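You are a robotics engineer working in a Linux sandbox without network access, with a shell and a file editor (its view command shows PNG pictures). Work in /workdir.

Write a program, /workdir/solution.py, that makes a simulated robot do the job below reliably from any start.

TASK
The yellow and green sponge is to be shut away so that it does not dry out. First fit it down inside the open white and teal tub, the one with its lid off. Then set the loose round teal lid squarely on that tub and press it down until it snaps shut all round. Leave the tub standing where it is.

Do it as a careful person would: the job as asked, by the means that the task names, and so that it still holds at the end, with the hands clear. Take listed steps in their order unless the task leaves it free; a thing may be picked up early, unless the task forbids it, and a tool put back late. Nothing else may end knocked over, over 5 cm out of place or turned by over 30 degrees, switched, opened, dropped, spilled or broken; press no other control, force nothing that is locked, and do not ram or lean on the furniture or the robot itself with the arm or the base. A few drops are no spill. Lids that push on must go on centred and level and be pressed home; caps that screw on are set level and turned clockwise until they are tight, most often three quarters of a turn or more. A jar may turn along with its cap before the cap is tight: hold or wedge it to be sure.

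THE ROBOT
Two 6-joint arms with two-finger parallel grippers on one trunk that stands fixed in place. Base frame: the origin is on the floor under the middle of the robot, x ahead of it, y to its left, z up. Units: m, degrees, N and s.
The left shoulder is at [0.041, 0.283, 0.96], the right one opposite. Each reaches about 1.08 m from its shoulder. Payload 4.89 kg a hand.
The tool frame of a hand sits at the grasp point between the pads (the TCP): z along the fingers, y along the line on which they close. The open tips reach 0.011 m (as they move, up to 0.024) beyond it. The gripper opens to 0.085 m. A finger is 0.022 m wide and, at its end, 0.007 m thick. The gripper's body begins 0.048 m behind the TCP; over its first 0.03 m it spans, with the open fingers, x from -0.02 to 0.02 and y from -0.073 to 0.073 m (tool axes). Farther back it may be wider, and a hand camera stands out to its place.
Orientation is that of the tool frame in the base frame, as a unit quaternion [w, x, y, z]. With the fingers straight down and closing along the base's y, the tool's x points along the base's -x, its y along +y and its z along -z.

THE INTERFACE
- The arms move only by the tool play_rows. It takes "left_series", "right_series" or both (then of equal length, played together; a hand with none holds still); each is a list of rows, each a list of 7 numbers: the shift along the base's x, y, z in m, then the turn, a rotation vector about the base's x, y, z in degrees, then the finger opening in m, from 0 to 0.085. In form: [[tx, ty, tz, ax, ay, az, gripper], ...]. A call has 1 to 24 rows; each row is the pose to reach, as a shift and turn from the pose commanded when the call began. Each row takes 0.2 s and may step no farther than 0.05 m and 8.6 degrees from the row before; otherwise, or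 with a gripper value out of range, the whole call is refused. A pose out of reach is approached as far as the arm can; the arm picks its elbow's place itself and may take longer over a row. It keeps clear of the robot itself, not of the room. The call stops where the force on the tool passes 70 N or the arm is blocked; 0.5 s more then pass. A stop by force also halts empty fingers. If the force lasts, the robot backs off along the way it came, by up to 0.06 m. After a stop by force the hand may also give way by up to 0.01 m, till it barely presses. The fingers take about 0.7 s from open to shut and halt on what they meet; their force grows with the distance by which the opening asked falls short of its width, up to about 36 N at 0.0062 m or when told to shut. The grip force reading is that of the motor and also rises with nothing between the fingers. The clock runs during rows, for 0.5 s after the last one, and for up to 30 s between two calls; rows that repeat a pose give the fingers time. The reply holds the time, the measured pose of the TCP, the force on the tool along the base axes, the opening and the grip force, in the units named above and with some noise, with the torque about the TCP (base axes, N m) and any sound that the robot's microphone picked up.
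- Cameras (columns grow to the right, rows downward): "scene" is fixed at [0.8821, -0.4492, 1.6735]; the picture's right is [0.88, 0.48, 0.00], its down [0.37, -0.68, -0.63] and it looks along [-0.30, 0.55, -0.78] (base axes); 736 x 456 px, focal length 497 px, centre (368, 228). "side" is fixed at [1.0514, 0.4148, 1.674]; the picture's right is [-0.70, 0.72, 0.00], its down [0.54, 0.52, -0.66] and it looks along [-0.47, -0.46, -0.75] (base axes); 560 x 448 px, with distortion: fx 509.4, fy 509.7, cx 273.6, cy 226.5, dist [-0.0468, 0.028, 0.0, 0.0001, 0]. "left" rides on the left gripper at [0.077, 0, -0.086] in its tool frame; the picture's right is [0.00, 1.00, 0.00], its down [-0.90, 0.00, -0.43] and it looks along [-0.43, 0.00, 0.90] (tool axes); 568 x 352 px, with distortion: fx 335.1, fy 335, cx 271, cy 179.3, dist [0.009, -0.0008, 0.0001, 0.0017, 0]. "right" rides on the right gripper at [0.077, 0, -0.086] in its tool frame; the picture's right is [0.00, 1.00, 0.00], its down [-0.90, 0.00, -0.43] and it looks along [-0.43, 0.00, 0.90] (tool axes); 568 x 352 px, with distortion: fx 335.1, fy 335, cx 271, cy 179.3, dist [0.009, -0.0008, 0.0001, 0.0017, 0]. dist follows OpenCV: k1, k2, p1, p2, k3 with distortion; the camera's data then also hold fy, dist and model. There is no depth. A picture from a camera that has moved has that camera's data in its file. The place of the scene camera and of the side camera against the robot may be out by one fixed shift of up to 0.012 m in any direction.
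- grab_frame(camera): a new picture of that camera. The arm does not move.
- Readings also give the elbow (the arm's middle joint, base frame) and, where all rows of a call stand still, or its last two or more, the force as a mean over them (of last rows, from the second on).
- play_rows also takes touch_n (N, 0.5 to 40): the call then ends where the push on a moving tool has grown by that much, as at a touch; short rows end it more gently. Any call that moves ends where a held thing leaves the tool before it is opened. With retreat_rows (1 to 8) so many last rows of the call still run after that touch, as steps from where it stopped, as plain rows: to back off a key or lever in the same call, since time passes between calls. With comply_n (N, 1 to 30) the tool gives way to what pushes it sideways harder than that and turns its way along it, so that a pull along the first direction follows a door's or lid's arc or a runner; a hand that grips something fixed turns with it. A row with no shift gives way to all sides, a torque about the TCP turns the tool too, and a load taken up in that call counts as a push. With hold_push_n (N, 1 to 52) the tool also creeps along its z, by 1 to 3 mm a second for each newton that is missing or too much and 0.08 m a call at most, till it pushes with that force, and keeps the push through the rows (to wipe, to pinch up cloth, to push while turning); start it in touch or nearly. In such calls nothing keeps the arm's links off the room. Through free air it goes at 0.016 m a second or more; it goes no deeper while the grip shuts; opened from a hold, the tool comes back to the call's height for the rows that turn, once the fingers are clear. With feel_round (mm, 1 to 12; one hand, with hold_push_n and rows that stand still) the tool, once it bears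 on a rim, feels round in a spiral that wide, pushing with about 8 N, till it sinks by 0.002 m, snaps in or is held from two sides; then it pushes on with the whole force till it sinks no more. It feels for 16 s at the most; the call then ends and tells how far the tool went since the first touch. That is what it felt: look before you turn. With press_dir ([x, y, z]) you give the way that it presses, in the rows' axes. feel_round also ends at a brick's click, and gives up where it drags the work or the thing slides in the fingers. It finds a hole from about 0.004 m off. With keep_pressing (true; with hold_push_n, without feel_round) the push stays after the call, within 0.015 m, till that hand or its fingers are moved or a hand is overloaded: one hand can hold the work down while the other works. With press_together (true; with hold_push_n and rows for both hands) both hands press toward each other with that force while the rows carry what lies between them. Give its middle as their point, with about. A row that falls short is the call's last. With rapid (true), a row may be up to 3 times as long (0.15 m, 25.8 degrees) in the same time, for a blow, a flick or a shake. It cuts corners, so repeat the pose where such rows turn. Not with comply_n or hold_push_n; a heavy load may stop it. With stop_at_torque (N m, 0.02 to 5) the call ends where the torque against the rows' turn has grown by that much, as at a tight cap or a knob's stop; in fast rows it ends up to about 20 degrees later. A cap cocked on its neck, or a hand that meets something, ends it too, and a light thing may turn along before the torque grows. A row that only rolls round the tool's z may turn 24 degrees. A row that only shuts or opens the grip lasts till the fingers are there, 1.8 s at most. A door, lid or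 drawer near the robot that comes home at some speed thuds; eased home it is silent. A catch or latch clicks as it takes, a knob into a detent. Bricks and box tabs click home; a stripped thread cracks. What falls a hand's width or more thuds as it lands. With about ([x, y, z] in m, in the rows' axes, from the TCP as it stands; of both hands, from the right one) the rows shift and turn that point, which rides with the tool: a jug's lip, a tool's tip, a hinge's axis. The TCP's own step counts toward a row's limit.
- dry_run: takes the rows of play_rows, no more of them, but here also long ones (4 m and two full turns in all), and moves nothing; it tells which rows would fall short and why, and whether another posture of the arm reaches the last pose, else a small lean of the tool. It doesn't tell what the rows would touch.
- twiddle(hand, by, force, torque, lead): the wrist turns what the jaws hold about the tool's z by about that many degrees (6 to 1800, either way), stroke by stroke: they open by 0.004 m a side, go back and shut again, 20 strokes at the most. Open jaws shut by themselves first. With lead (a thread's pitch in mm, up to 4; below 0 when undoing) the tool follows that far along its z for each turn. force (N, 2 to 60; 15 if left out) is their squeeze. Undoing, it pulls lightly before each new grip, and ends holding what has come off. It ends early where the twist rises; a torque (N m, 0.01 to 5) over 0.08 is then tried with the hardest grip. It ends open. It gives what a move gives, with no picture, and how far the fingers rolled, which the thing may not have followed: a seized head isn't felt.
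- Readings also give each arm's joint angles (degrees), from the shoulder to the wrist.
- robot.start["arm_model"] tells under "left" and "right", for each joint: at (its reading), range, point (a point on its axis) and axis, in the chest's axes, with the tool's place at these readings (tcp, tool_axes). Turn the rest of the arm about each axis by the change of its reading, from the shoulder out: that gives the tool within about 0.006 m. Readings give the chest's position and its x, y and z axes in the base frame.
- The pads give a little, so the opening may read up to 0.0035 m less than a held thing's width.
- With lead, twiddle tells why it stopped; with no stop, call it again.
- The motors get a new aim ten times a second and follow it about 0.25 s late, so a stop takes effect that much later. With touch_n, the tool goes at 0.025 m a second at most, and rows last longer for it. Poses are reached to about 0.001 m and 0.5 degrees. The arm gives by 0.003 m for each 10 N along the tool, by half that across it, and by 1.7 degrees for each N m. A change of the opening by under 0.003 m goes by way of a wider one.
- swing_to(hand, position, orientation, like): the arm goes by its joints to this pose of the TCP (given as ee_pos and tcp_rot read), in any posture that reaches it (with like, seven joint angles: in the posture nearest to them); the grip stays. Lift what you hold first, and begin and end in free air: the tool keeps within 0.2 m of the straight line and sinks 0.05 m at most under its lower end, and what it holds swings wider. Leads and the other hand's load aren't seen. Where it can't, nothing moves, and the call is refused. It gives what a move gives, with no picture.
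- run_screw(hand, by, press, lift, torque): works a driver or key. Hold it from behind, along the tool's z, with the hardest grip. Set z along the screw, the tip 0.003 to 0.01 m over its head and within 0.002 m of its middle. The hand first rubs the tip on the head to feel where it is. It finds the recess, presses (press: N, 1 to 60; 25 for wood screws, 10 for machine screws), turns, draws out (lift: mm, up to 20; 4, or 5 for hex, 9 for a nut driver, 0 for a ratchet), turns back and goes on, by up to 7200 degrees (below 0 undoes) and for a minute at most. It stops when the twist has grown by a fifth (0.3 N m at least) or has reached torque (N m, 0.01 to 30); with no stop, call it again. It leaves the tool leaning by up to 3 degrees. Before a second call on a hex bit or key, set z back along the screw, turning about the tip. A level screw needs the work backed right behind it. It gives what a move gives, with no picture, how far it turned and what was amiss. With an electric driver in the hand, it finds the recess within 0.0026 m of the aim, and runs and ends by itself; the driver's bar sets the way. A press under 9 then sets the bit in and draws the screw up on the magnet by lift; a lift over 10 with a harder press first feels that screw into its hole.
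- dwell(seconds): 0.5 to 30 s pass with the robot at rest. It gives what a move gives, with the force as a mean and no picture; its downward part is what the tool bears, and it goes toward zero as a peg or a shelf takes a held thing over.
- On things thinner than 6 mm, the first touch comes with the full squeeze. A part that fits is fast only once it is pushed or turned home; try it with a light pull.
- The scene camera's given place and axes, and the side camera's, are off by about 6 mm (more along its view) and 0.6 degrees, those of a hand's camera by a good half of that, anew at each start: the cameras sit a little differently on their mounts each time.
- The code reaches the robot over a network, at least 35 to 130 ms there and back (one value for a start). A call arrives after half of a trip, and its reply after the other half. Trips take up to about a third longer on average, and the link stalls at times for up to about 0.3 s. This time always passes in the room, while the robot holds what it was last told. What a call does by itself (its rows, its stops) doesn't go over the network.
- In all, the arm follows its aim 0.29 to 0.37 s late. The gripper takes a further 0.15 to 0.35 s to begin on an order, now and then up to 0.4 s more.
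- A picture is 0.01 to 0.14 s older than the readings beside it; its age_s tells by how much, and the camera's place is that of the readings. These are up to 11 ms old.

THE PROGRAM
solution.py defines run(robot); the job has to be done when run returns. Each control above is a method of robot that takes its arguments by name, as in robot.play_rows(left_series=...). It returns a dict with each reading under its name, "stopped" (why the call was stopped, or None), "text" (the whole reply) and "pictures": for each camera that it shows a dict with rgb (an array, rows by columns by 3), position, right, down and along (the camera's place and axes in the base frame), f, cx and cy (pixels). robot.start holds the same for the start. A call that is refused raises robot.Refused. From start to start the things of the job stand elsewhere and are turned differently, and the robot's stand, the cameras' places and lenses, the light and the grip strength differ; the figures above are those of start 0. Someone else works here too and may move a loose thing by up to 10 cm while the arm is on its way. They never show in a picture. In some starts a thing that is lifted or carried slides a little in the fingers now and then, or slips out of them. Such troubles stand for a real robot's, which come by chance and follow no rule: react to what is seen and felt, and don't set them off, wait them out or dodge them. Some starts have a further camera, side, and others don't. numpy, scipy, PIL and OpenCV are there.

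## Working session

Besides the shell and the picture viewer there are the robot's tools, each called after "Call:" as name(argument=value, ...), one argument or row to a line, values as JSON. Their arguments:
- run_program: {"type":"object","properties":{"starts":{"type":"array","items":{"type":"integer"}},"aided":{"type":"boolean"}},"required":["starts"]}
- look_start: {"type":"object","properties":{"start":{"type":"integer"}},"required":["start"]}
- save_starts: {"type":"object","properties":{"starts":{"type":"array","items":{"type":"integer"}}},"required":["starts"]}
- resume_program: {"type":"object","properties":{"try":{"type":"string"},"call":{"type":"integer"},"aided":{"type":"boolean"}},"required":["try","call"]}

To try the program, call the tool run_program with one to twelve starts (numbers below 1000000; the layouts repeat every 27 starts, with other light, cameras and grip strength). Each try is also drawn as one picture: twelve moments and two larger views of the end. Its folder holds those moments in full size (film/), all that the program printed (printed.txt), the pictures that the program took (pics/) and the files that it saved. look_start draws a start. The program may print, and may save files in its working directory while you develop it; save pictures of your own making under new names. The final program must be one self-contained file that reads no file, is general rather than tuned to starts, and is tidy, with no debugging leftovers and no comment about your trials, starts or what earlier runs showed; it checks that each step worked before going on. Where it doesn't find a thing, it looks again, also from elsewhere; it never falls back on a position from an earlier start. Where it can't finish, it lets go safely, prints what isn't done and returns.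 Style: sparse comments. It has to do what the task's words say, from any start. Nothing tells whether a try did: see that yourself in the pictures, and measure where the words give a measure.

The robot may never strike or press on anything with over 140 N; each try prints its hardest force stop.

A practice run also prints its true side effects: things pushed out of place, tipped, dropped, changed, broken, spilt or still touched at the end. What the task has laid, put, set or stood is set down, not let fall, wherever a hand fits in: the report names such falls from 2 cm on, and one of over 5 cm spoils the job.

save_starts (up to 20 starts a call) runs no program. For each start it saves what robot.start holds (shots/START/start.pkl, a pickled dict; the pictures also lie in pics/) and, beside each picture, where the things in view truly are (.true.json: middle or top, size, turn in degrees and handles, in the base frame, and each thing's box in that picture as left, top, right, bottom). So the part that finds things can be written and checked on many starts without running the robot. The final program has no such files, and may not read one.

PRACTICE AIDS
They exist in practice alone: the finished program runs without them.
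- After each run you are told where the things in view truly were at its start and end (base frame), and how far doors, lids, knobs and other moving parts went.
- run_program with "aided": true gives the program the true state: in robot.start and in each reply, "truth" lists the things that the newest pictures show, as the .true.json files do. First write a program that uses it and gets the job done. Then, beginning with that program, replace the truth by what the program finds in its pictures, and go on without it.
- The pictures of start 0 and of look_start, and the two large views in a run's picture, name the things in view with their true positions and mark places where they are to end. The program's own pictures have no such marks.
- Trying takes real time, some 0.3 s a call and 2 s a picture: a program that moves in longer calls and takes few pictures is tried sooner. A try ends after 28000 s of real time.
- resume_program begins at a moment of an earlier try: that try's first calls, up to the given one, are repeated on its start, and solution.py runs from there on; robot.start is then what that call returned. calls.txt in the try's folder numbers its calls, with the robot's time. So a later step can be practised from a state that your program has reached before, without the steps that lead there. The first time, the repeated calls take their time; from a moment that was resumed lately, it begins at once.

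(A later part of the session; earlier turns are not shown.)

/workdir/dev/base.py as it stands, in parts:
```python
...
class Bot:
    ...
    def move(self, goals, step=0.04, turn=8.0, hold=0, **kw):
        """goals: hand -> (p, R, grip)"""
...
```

View /workdir/pics/a.png

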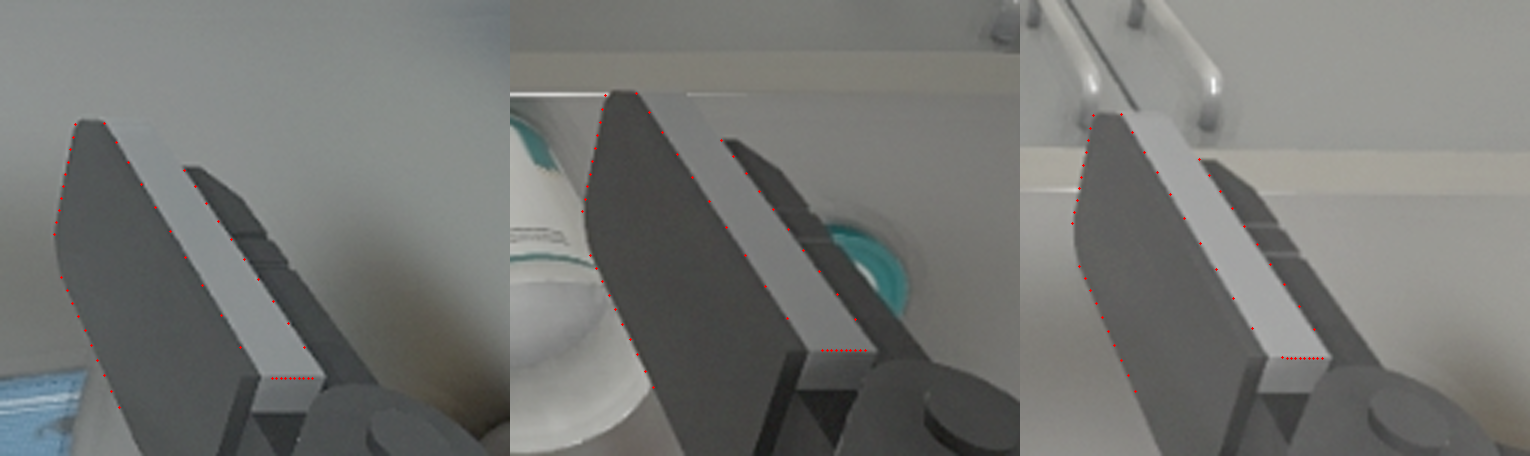

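```bash
mkdir -p /workdir/src; cd /workdir; cat > src/0_head.py <<'EOF'
"""Stand the sponge on end in the tub, then lay the lid on the tub and snap it shut.

The lid is wider than the gripper, so it is slid over the worktop's edge and pinched there.
"""
import itertools

import cv2
import numpy as np
from scipy.ndimage import map_coordinates
from scipy.optimize import least_squares, minimize
from scipy.spatial.transform import Rotation

# Sizes of the things and of the gripper, in metres.
TUB_R, TUB_H = 0.052, 0.125
LID_R, LID_H = 0.056, 0.0096
SPONGE = np.array([0.094, 0.064, 0.031])
OPEN, PAD_HALF = 0.085, 0.011

HANDS = ('left', 'right')
UP = np.array([0.0, 0.0, 1.0])
DOWN = np.diag([-1.0, 1.0, -1.0])


class Trouble(Exception):
    """A step did not work out."""


# ---------------------------------------------------------------- geometry

def turn(axis, deg):
    return cv2.Rodrigues(np.asarray(axis, float) * np.radians(deg))[0]


def heading(deg):
    return np.array([np.cos(np.radians(deg)), np.sin(np.radians(deg)), 0.0])


def bearing(v):
    return float(np.degrees(np.arctan2(v[1], v[0])))


def wrap(deg):
    return (deg + 180.0) % 360.0 - 180.0


def flat(v):
    return np.array([v[0], v[1], 0.0])


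def norm(v):
    return float(np.linalg.norm(v))


def rotvec(R):
    return Rotation.from_matrix(R).as_rotvec(degrees=True)


def leaning(toward, tilt, roll=0.0):
    """Fingers down, tipped toward a bearing; with no roll the camera is on the lower side."""
    return turn(UP, toward) @ turn([0, 1, 0], -tilt) @ turn(UP, roll) @ DOWN


def level(toward, side=1):
    """Fingers level and closing vertically; the camera is on the left for side 1."""
    z, x = heading(toward), side * heading(toward + 90)
    return np.c_[x, np.cross(z, x), z]


def tip_reach(opening):
    """How far the fingertips stand out beyond the TCP."""
    return float(np.interp(opening, [0, 0.02, 0.04, 0.055, 0.07, OPEN],
                           [0.0238, 0.0235, 0.0221, 0.0199, 0.0163, 0.011]))


def tcp_for_tips(point, R, opening):
    """The TCP that puts the lowest edge of the fingertips at a point."""
    low = -np.sign(R[2, 0]) * PAD_HALF if abs(R[2, 0]) > 0.02 else 0.0
    return point - R @ [low, 0, tip_reach(opening)]

EOF
cat > src/2_arm.py <<'EOF'

# ---------------------------------------------------------------- arms

class Arm:
    """Kinematics of one arm and a coarse body of balls."""

    def __init__(self, start, hand):
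        model = start['arm_model'][hand]
        origin, axes = np.array(start['chest position']), np.array(start['chest axes'])
        self.used = [i for i, a in enumerate(model['axis']) if norm(a) > 0.5]
        self.at = np.array(model['at'])[self.used]
        self.range = np.array(model['range'])[self.used]
        self.points = np.array(model['point'])[self.used] @ axes + origin
        self.axes = np.array(model['axis'])[self.used] @ axes
        self.axes /= np.linalg.norm(self.axes, axis=1)[:, None]
        self.tcp = np.array(model['tcp']) @ axes + origin
        self.tool = Rotation.from_matrix(axes.T @ np.array(model['tool_axes']).T).as_matrix()
        self.base = self.points[0]
        self.side = np.sign(self.base[1])

    def forward(self, q):
        R, t, points, axes = np.eye(3), np.zeros(3), [], []
        for axis, point, angle in zip(self.axes, self.points, q - self.at):
            points.append(R @ point + t)
            axes.append(R @ axis)
            S = turn(axis, angle)
            t, R = t + R @ (point - S @ point), R @ S
        return R @ self.tcp + t, R @ self.tool, np.array(points), np.array(axes)

    def solve(self, p, R, flipped=False):
        """Joint angles for a pose, well inside the limits, or None."""
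        if norm(p - 0.24 * R[:, 2] - self.base) > 0.93:
            return None
        q = np.array([-self.side * bearing(p - self.base), 30, 80, 110, 90, 0.0])
        if flipped:
            q[3:5] = 30, -90
        R0 = self.forward(q)[1]
        x = R0.T @ R[:, 0]
        q[5] = bearing(x) * np.sign(R0[:, 2] @ self.forward(q)[3][5])
        for _ in range(30):
            p1, R1, points, axes = self.forward(q)
            error = np.r_[p - p1, 0.3 * cv2.Rodrigues(R @ R1.T)[0].ravel()]
            if norm(error) < 2e-4:
                q[5] = wrap(q[5])
                inside = np.all((q > self.range[:, 0] + 4) & (q < self.range[:, 1] - 4))
                bent = q[2] > 14 and 25 < (-q[4] if flipped else q[4]) < 155
                return q if inside and bent else None
            J = np.r_[np.cross(axes, p1 - points).T, 0.3 * axes.T]
            step = np.degrees(np.linalg.solve(J.T @ J + 1e-4 * np.eye(6), J.T @ error))
            q = q + step * min(1.0, 25 / np.abs(step).max())
            q[2] = max(q[2], 5.0)
        return None

    def balls(self, q, opening=OPEN):
        """Rows of x, y, z, radius; the last two are the fingertips."""
        p, R, points, axes = self.forward(q)
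        elbow, wrist1, wrist2 = points[2:5]
        wrist3 = p - 0.242 * R[:, 2]
        links = [(elbow + (wrist1 - elbow) * t, 0.055) for t in np.linspace(0, 1, 7)]
        links += [((wrist1 + wrist2) / 2, 0.05), (wrist2, 0.058), (wrist2 - 0.03 * axes[4], 0.05)]
        y = opening / 2
        hand = [(0, 0, -0.27, 0.045), (0, 0, -0.242, 0.052), (0, 0, -0.19, 0.045), (0, 0, -0.14, 0.042),
                (0, 0, -0.1, 0.04), (0.077, 0, -0.1, 0.027), (0, 0.05, -0.062, 0.023), (0, -0.05, -0.062, 0.023),
                (0, y + 0.017, -0.032, 0.018), (0, -y - 0.017, -0.032, 0.018),
                (0, y + 0.003, tip_reach(opening) - 0.011, 0.011), (0, -y - 0.003, tip_reach(opening) - 0.011, 0.011)]
        links += [((wrist2 + wrist3) / 2, 0.045)] + [(p + R @ b[:3], b[3]) for b in hand]
        return np.array([[*c, r] for c, r in links])


class Body:
    """The robot's moves and readings."""

    def __init__(self, robot):
        self.robot, self.reply = robot, robot.start
        self.arm = {h: Arm(robot.start, h) for h in HANDS}
        self.opening = {h: OPEN for h in HANDS}

    def pose(self, hand):
        w, x, y, z = self.reply[hand + '_tcp_rot']
        return np.array(self.reply[hand + '_ee_pos']), Rotation.from_quat([x, y, z, w]).as_matrix()

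    def joints(self, hand):
        return np.array(self.reply[hand + '_joint angles'])[self.arm[hand].used]

    def flipped(self, hand):
        return self.joints(hand)[4] < 0

    def width(self, hand):
        return self.reply[hand + '_gripper_width']

    def squeeze(self, hand):
        return self.reply[hand + '_grip_force']

    def push(self, hand):
        return np.array(self.reply[hand + '_contact_force'])

    def heard(self, sound):
        return any(line.startswith('heard') and sound in line for line in self.reply['text'].splitlines())

    def play(self, hand, rows, **options):
        rows = [[float(v) for v in row] for row in rows]
        self.reply = self.robot.play_rows(**{hand + '_series': rows}, **options)
        LOG(self, hand, len(rows), options)  # DEV
        return not self.reply['stopped']

    def follow(self, hand, poses, settle=2, **options):
        """Pass through the poses, one a row. False if something stopped the move."""
        p0, R0 = self.pose(hand)
        poses = list(poses) + [poses[-1]] * settle
        for i in range(0, len(poses), 24):
            part = poses[i:i + 24]
            rows = [[*(p - p0), *rotvec(R @ R0.T), self.opening[hand]] for p, R in part]
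            if not self.play(hand, rows, **options):
                return False
            p0, R0 = part[-1]
        return True

    def line(self, hand, p, R=None, step=0.025, **options):
        p0, R0 = self.pose(hand)
        spin = np.zeros(3) if R is None else rotvec(R @ R0.T)
        n = int(max(norm(p - p0) / step, norm(spin) / 6)) + 1
        poses = [(p0 + (p - p0) * t, turn(spin, t) @ R0) for t in np.arange(1, n + 1) / n]
        return self.follow(hand, poses, **options)

    def shift(self, hand, by, **options):
        return self.line(hand, self.pose(hand)[0] + by, **options)

    def touch(self, hand, p, force=2.5, step=0.003):
        """Go toward p; True if something was met on the way."""
        return not self.line(hand, p, step=step, settle=1, touch_n=force)

    def grip(self, hand, opening, rows=1, settle=2):
        steps = np.linspace(self.opening[hand], opening, rows + 1)[1:]
        self.opening[hand] = opening
        self.play(hand, [[0] * 6 + [g] for g in list(steps) + [opening] * settle])

    def path(self, hand, q0, q1):
        """Joint angles row by row from q0 to q1, easing in and out."""
        arm = self.arm[hand]
        poses = [arm.forward(q0 + (q1 - q0) * t)[:2] for t in np.linspace(0, 1, 9)]
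        pace = max(max(norm(b[0] - a[0]) / 0.04, norm(rotvec(b[1] @ a[1].T)) / 7.5)
                   for a, b in zip(poses, poses[1:]))
        n = int(pace * 8 * 1.25) + 2
        speed = np.minimum(1.0, (np.minimum(np.arange(n), np.arange(n)[::-1]) + 0.5) / max(0.2 * n, 0.5))
        return [q0 + (q1 - q0) * t for t in np.cumsum(speed) / speed.sum()]

    def sweep(self, hand, q, **options):
        arm, q0 = self.arm[hand], self.joints(hand)
        return self.follow(hand, [arm.forward(k)[:2] for k in self.path(hand, q0, q)], **options)

    def swing(self, hand, q):
        arm = self.arm[hand]
        p, R = arm.forward(q)[:2]
        x, y, z, w = Rotation.from_matrix(R).as_quat()
        like = np.zeros(7)
        like[arm.used] = q
        self.reply = self.robot.swing_to(hand=hand, position=p.tolist(), like=like.tolist(),
                                         orientation=[float(v) for v in (w, x, y, z)])
        LOG(self, hand, 'swing', {})  # DEV

EOF
cat > src/dev_log.py <<'EOF'

def LOG(b, hand, n, options):
    r = b.reply
    extra = [l[:110] for l in r['text'].split('\n') if not l.startswith(('left', 'right', 'chest', 'time'))]
    tr = ' '.join('%s%s%s' % (t['name'][-6:], t['centre'], t.get('tilt') or '') for t in r.get('truth', []) if t['name'] in ('sponge', 'lid', 'stain powder tub'))
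    print('  .', r['time_s'], hand[0], n, options or '', r[hand + '_ee_pos'], 'F', r[hand + '_contact_force'], 'w', r[hand + '_gripper_width'], r[hand + '_grip_force'], extra or '', tr)


def TRUE(r, name):
    for t in r.get('truth', []):
        if t['name'] == name:
            return t

EOF
cat > src/3_plan.py <<'EOF'

# ---------------------------------------------------------------- planning

class Planner:
    """Knows the worktop and the tub, and finds poses and ways that keep clear of them."""

    def __init__(self, body):
        self.body = body
        self.table = None
        self.edge_point, self.inward = None, None
        self.tub = None

    def depth(self, p):
        """How far behind the worktop's front edge p lies."""
        return (np.asarray(p)[..., :3] - self.edge_point) @ self.inward

    def clearance(self, hand, q, opening=OPEN, skip=0, with_tub=True):
        """The least gap to the worktop, the tub and the other arm; skip leaves out the last balls."""
        balls = self.body.arm[hand].balls(q, opening)
        balls = balls[:len(balls) - skip]
        c, r = balls[:, :3], balls[:, 3]
        other = HANDS[1 - HANDS.index(hand)]
        theirs = self.body.arm[other].balls(self.body.joints(other), self.body.opening[other])
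        gaps = [(np.linalg.norm(c[:, None] - theirs[:, :3], axis=2) - theirs[:, 3]).min(1) - 0.015]
        if self.table is not None:
            gaps.append(np.hypot(np.maximum(c[:, 2] - self.table, 0), np.maximum(-self.depth(c), 0)))
        if self.tub is not None and with_tub:
            out = np.linalg.norm(c[:, :2] - self.tub[:2], axis=1) - LID_R
            gaps.append(np.hypot(np.maximum(out, 0), np.maximum(c[:, 2] - self.tub[2] - LID_H, 0)))
        return float((np.min(gaps, axis=0) - r).min())

    def home(self, hand, flipped=False):
        arm = self.body.arm[hand]
        p = arm.base + [0.46, -0.08 * arm.side, 0.23]
        return arm.solve(p, level(0) if flipped else DOWN, flipped)

    def free_way(self, hand, q0, q1):
        ends = min(self.clearance(hand, q) for q in (q0, q1))
        return all(self.clearance(hand, q0 + (q1 - q0) * t) >= min(0.03, ends - 0.002)
                   for t in np.linspace(0, 1, 14))

    def travel(self, hand, q):
        """Go to a posture through free air. False if the move was stopped."""
        body = self.body
        flipped = q[4] < 0
        if body.flipped(hand) != flipped:
            body.sweep(hand, self.home(hand, not flipped))
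            body.swing(hand, self.home(hand, flipped))
        if not self.free_way(hand, body.joints(hand), q):
            via = self.home(hand, flipped)
            via[5] = (body.joints(hand)[5] + q[5]) / 2
            if not body.sweep(hand, via, settle=0):
                return False
        return body.sweep(hand, q)

    def park(self, hand):
        return self.travel(hand, self.home(hand, self.body.flipped(hand)))

    def viewpoints(self, hand, target, distance, away=None):
        """Postures from which the hand's camera sees the target, the best first."""
        arm, now = self.body.arm[hand], self.body.joints(hand)
        radial = bearing(target - arm.base)
        options = [(swing, tilt, roll) for swing in (0, -30, 30, -60, 60)
                   for tilt, roll in ((0, 0), (12, 0), (24, 0), (36, 0), (50, 180))]
        options += [(0, 0, 90), (0, 0, -90)]
        found = []
        for swing, tilt, roll in options:
            R = leaning(radial + swing, tilt, roll)
            sight = R @ turn([0, 1, 0], 5) @ CAMERA_ALONG
            p = target - sight * distance - R @ CAMERA_AT
            q = arm.solve(p, R)
            if q is None or self.clearance(hand, q) < 0.025:
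                continue
            cost = np.degrees(np.arccos(-sight[2])) + 0.15 * abs(swing) + 0.08 * abs(q[5] - now[5])
            if away is not None:
                cost += 30 * flat(sight) @ away
            found.append((cost, q, sight))
        found.sort(key=lambda f: f[0])
        chosen = []
        for _, q, sight in found:
            if all(sight @ other < 0.97 for _, other in chosen):
                chosen.append((q, sight))
        return [q for q, _ in chosen]

    def sponge_grasps(self, hand, centre, frame):
        """Grips on one end of the sponge, leaning along it. frame holds its axes, longest first."""
        arm = self.body.arm[hand]
        standing = abs(frame[2, 0]) > 0.7
        across = 2 if abs(frame[2, 2]) < 0.7 else 1
        opening = min(OPEN, SPONGE[across] + 0.03)
        held = 0.55 * SPONGE[across]
        height = np.abs(frame[2]) @ SPONGE
        along = flat(frame[:, 1] if standing else frame[:, 0])
        for sign, tilt, roll in itertools.product((1, -1), range(0, 61, 10), (180, 0)):
            u = sign * along / norm(along)
            R = leaning(bearing(u), tilt, roll)
            if standing:
                tips = centre + UP * (height / 2 - 0.02)
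            else:
                tips = centre - u * (SPONGE[0] / 2 - 0.008 - 0.018 * np.sin(np.radians(tilt)) - 0.008)
                tips[2] = self.table + max(height - 0.03, 0.004 + PAD_HALF * np.sin(np.radians(tilt)))
            p = tips - R[:, 2] * tip_reach(held)
            before = p - R[:, 2] * 0.045 + UP * 0.025
            qs = [arm.solve(k, R) for k in (p, before, p + UP * 0.06)]
            if any(q is None for q in qs):
                continue
            gap = min(self.clearance(hand, q, opening, skip=2) for q in qs)
            tips_to_tub = np.linalg.norm(arm.balls(qs[0], opening)[-2:, :2] - self.tub[:2], axis=1).min()
            if gap < 0.008 or tips_to_tub < TUB_R + 0.015:
                continue
            # Unknown things stand toward the back of the worktop, so low parts of the arm stay in front.
            balls = arm.balls(qs[0], opening)
            low = balls[balls[:, 2] - balls[:, 3] < self.table + 0.12]
            behind = (self.depth(low) + low[:, 3]).max() - self.depth(centre)
            yield dict(hand=hand, p=p, R=R, before=before, q=qs[1], opening=opening, held=held,
                       centre=R.T @ (centre - p), axis=R.T @ (-UP if standing else u),
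                       cost=600 * max(0.03 - gap, 0) + 300 * max(behind - 0.06, 0))

    def insertion(self, grasp):
        """The pose that holds the gripped sponge most nearly upright and deepest in the tub."""
        hand = grasp['hand']
        arm = self.body.arm[hand]
        radial = bearing(self.tub - arm.base)
        options = []
        for swing, tilt, roll in itertools.product((0, -18, 18), range(0, 46, 5), (0, 180)):
            R = leaning(radial + swing, tilt, roll)
            slant = np.degrees(np.arccos(np.clip(-(R @ grasp['axis'])[2], -1, 1)))
            if slant <= 35:
                options.append((0.6 * max(slant - 12, 0) + 0.4 * tilt + 0.03 * abs(swing), tilt, R))
        for cost, tilt, R in sorted(options, key=lambda o: o[0]):
            low_end = R @ (grasp['centre'] + grasp['axis'] * SPONGE[0] / 2)
            p = self.tub - flat(R @ (grasp['centre'] + grasp['axis'] * 0.015)) - UP * 0.02
            above = np.r_[p[:2], self.tub[2] + 0.03 - low_end[2]]
            # At full stretch the arm gains height by drawing back.
            qs = [arm.solve(k, R) for k in (p, above)]
            if all(q is not None and self.clearance(hand, q, with_tub=False) > 0.01 for q in qs):
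                return dict(p=p, R=R, above=above, q=qs[1], tilt=tilt, cost=cost)
        return None

EOF
cat > dev/t4.py <<'EOF'
import pickle, json, time
CAMERA_AT=__import__('numpy').array([0.077,0,-0.086]); CAMERA_ALONG=__import__('numpy').array([-0.4299,0,0.9029])
for f in ('0_head','2_arm','3_plan','dev_log'): exec(open(f'src/{f}.py').read())
np.set_printoptions(precision=3,suppress=True,linewidth=170)
EDGE=[.68,.695,.73,.725,.675,.675,.755,.69,.69,.665,.74,.73,.615,.615,.75,.635,.64,.62,.635,.675,.68,.7,.675,.685,.665,.615,.66]
class Rb: pass
for s in range(27):
    rb=Rb(); rb.start=pickle.load(open(f'shots/{s}/start.pkl','rb'))
    th={t['name']:t for t in json.load(open(f'shots/{s}/pics/000_scene.true.json'))['things']}
    b=Body(rb); P=Planner(b); P.table=0.858; P.edge_point=np.array([EDGE[s],0,0.858]); P.inward=np.array([1.,0,0])
    P.tub=np.r_[th['stain powder tub']['centre'][:2],0.983]
    for h in HANDS:
        q=np.zeros(7); q[b.arm[h].used]=P.home(h); b.reply[h+'_joint angles']=q
    c=np.array(th['sponge']['corners']); e=[flat(c[1]-c[0]),flat(c[2]-c[1])]; u=max(e,key=norm)
    fr=turn(UP,bearing(u)); t0=time.time()
    best=[]
    for g in P.sponge_grasps('right',np.array(th['sponge']['centre']),fr):
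        i=P.insertion(g)
        if i: best.append((g['cost']+i['cost'],g,i))
    best.sort(key=lambda x:x[0])
    v=[len(P.viewpoints(h,P.tub,0.22)) for h in HANDS]
    if not best: print(s,'none',v); continue
    k,g,i=best[0]
    print(s,len(best),round(k,1),'gcost',round(g['cost'],1),'tp',np.degrees(np.arccos(-g['R'][2,2])).round(),'az',round(bearing(g['R'][:,2])),g['q'].round(),'ti',i['tilt'],i['q'].round(),v,round(time.time()-t0,1))
print(P.home('left'),P.home('left',True),P.home('right'))
EOF
python3 dev/t4.py
```

```text
0 8 17.8 gcost 6.0 tp 50.0 az 91 [ -4.  52.  56. 101.  40.  81.] ti 25 [ 21.  29.  70. 123.  85. -10.] [12, 12] 0.2
1 8 12.1 gcost 0.3 tp 50.0 az 53 [-13.  39.  88. 154.  46. 125.] ti 25 [ 16.  44.  44. 113.  86.  -9.] [9, 10] 0.2
2 7 16.3 gcost 0.3 tp 50.0 az 45 [ -0.  48.  75. 163.  57. 147.] ti 40 [ 22.  62.  19. 121.  84.  -7.] [9, 5] 0.2
3 11 12.2 gcost 0.4 tp 50.0 az -37 [  11.   34.  101.  174.  124. -145.] ti 25 [ 14.  48.  37. 110.  86.  -9.] [7, 10] 0.2
4 1 34.8 gcost 9.0 tp 20.0 az -50 [  13.   53.   44.  107.  108. -119.] ti 45 [ 15.  39.  65. 149.  83.  -8.] [9, 10] 0.1
5 18 12.2 gcost 4.4 tp 60.0 az -75 [ 22.  44.  75. 106. 149. -75.] ti 15 [21. 51. 29. 94. 88. -9.] [10, 10] 0.3
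6 10 21.2 gcost 9.4 tp 50.0 az 103 [-13.  51.  52.  75.  47.  52.] ti 25 [ 12.  44.  46. 114.  86.  -9.] [7, 10] 0.2
7 10 17.0 gcost 9.2 tp 60.0 az 89 [-9. 58. 49. 93. 31. 74.] ti 15 [26. 49. 31. 95. 88. -9.] [12, 9] 0.2
8 17 12.1 gcost 0.3 tp 50.0 az -70 [ 23.  39.  80. 114. 140. -84.] ti 25 [ 15.  50.  33. 109.  86.  -9.] [7, 9] 0.3
9 15 18.1 gcost 6.3 tp 50.0 az -84 [ 19.  56.  46.  86. 138. -69.] ti 25 [ 19.  58.  19. 102.  86.  -8.] [9, 9] 0.2
10 5 16.3 gcost 0 tp 40.0 az -20 [-11.  30. 101. 171.  96.   7.] ti 35 [  14.   51.   38.  124.   97. -171.] [5, 9] 0.1
11 3 17.3 gcost 1.0 tp 40.0 az 4 [  9.  39.  86. 165.  94.   4.] ti 35 [  24.   44.   50.  129.   96. -171.] [10, 10] 0.1
12 15 12.1 gcost 0.3 tp 50.0 az -35 [  32.   32.  100.  158.  135. -123.] ti 25 [ 29.  34.  62. 120.  86. -10.] [12, 9] 0.3
13 15 12.1 gcost 0.3 tp 50.0 az -35 [  30.   33.  101.  161.  134. -127.] ti 25 [ 25.  32.  66. 122.  85. -10.] [12, 12] 0.3
14 11 12.1 gcost 4.3 tp 60.0 az -43 [  27.   49.   78.  157.  145. -125.] ti 15 [24. 55. 21. 90. 88. -9.] [10, 9] 0.2
15 18 12.1 gcost 4.3 tp 60.0 az -16 [  31.   34.  115.  199.  129. -152.] ti 15 [ 22.  43.  42. 100.  87.  -9.] [12, 10] 0.3
16 10 12.1 gcost 0.3 tp 50.0 az -50 [  27.   47.   71.  134.  138. -111.] ti 25 [ 22.  52.  31. 107.  86.  -8.] [10, 8] 0.3
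17 10 12.1 gcost 0.3 tp 50.0 az 17 [-18.  25. 119. 189.  64. 156.] ti 25 [  8.  22.  79. 126.  85. -11.] [7, 12] 0.2
18 15 12.1 gcost 0.3 tp 50.0 az 63 [-15.  20. 117. 151.  41. 108.] ti 25 [ 24.  52.  31. 107.  86.  -8.] [10, 8] 0.3
19 13 18.9 gcost 7.1 tp 50.0 az 95 [-17.  43.  67.  86.  45.  58.] ti 25 [ 21.  37.  57. 119.  86.  -9.] [10, 10] 0.3
20 11 17.0 gcost 9.2 tp 60.0 az 89 [-18.  59.  43.  76.  34.  60.] ti 15 [13. 56. 18. 89. 88. -9.] [7, 10] 0.2
21 12 12.1 gcost 4.3 tp 60.0 az -34 [   6.   40.  103.  196.  124. -157.] ti 15 [ 23.  39.  50. 103.  87. -10.] [12, 12] 0.3
22 8 19.8 gcost 12.0 tp 60.0 az -18 [  14.   47.   89.  192.  117. -163.] ti 15 [15. 56. 19. 90. 88. -9.] [8, 10] 0.2
23 16 12.1 gcost 0.3 tp 50.0 az 39 [-10.  22. 124. 184.  55. 144.] ti 25 [ 18.  50.  35. 109.  86.  -9.] [10, 9] 0.3
24 10 12.1 gcost 4.3 tp 60.0 az 47 [ -3.  36. 109. 194.  48. 149.] ti 15 [24. 48. 33. 96. 88. -9.] [12, 9] 0.2
25 17 12.1 gcost 0.3 tp 50.0 az -60 [ 27.  41.  78. 123. 140. -95.] ti 25 [ 23.  48.  38. 111.  86.  -9.] [10, 9] 0.3
26 3 16.8 gcost 1.0 tp 40.0 az -12 [ -8.  26. 108. 174.  93.   3.] ti 35 [ 17.  29.  75. 138.  84. 171.] [10, 12] 0.2
[-6.81  -5.623 88.436 82.811 90.    -6.81 ] [-15.118 -28.033 124.644   6.605 -74.883  89.998] [-6.81  -5.628 88.433 82.807 90.004 -6.816]
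```

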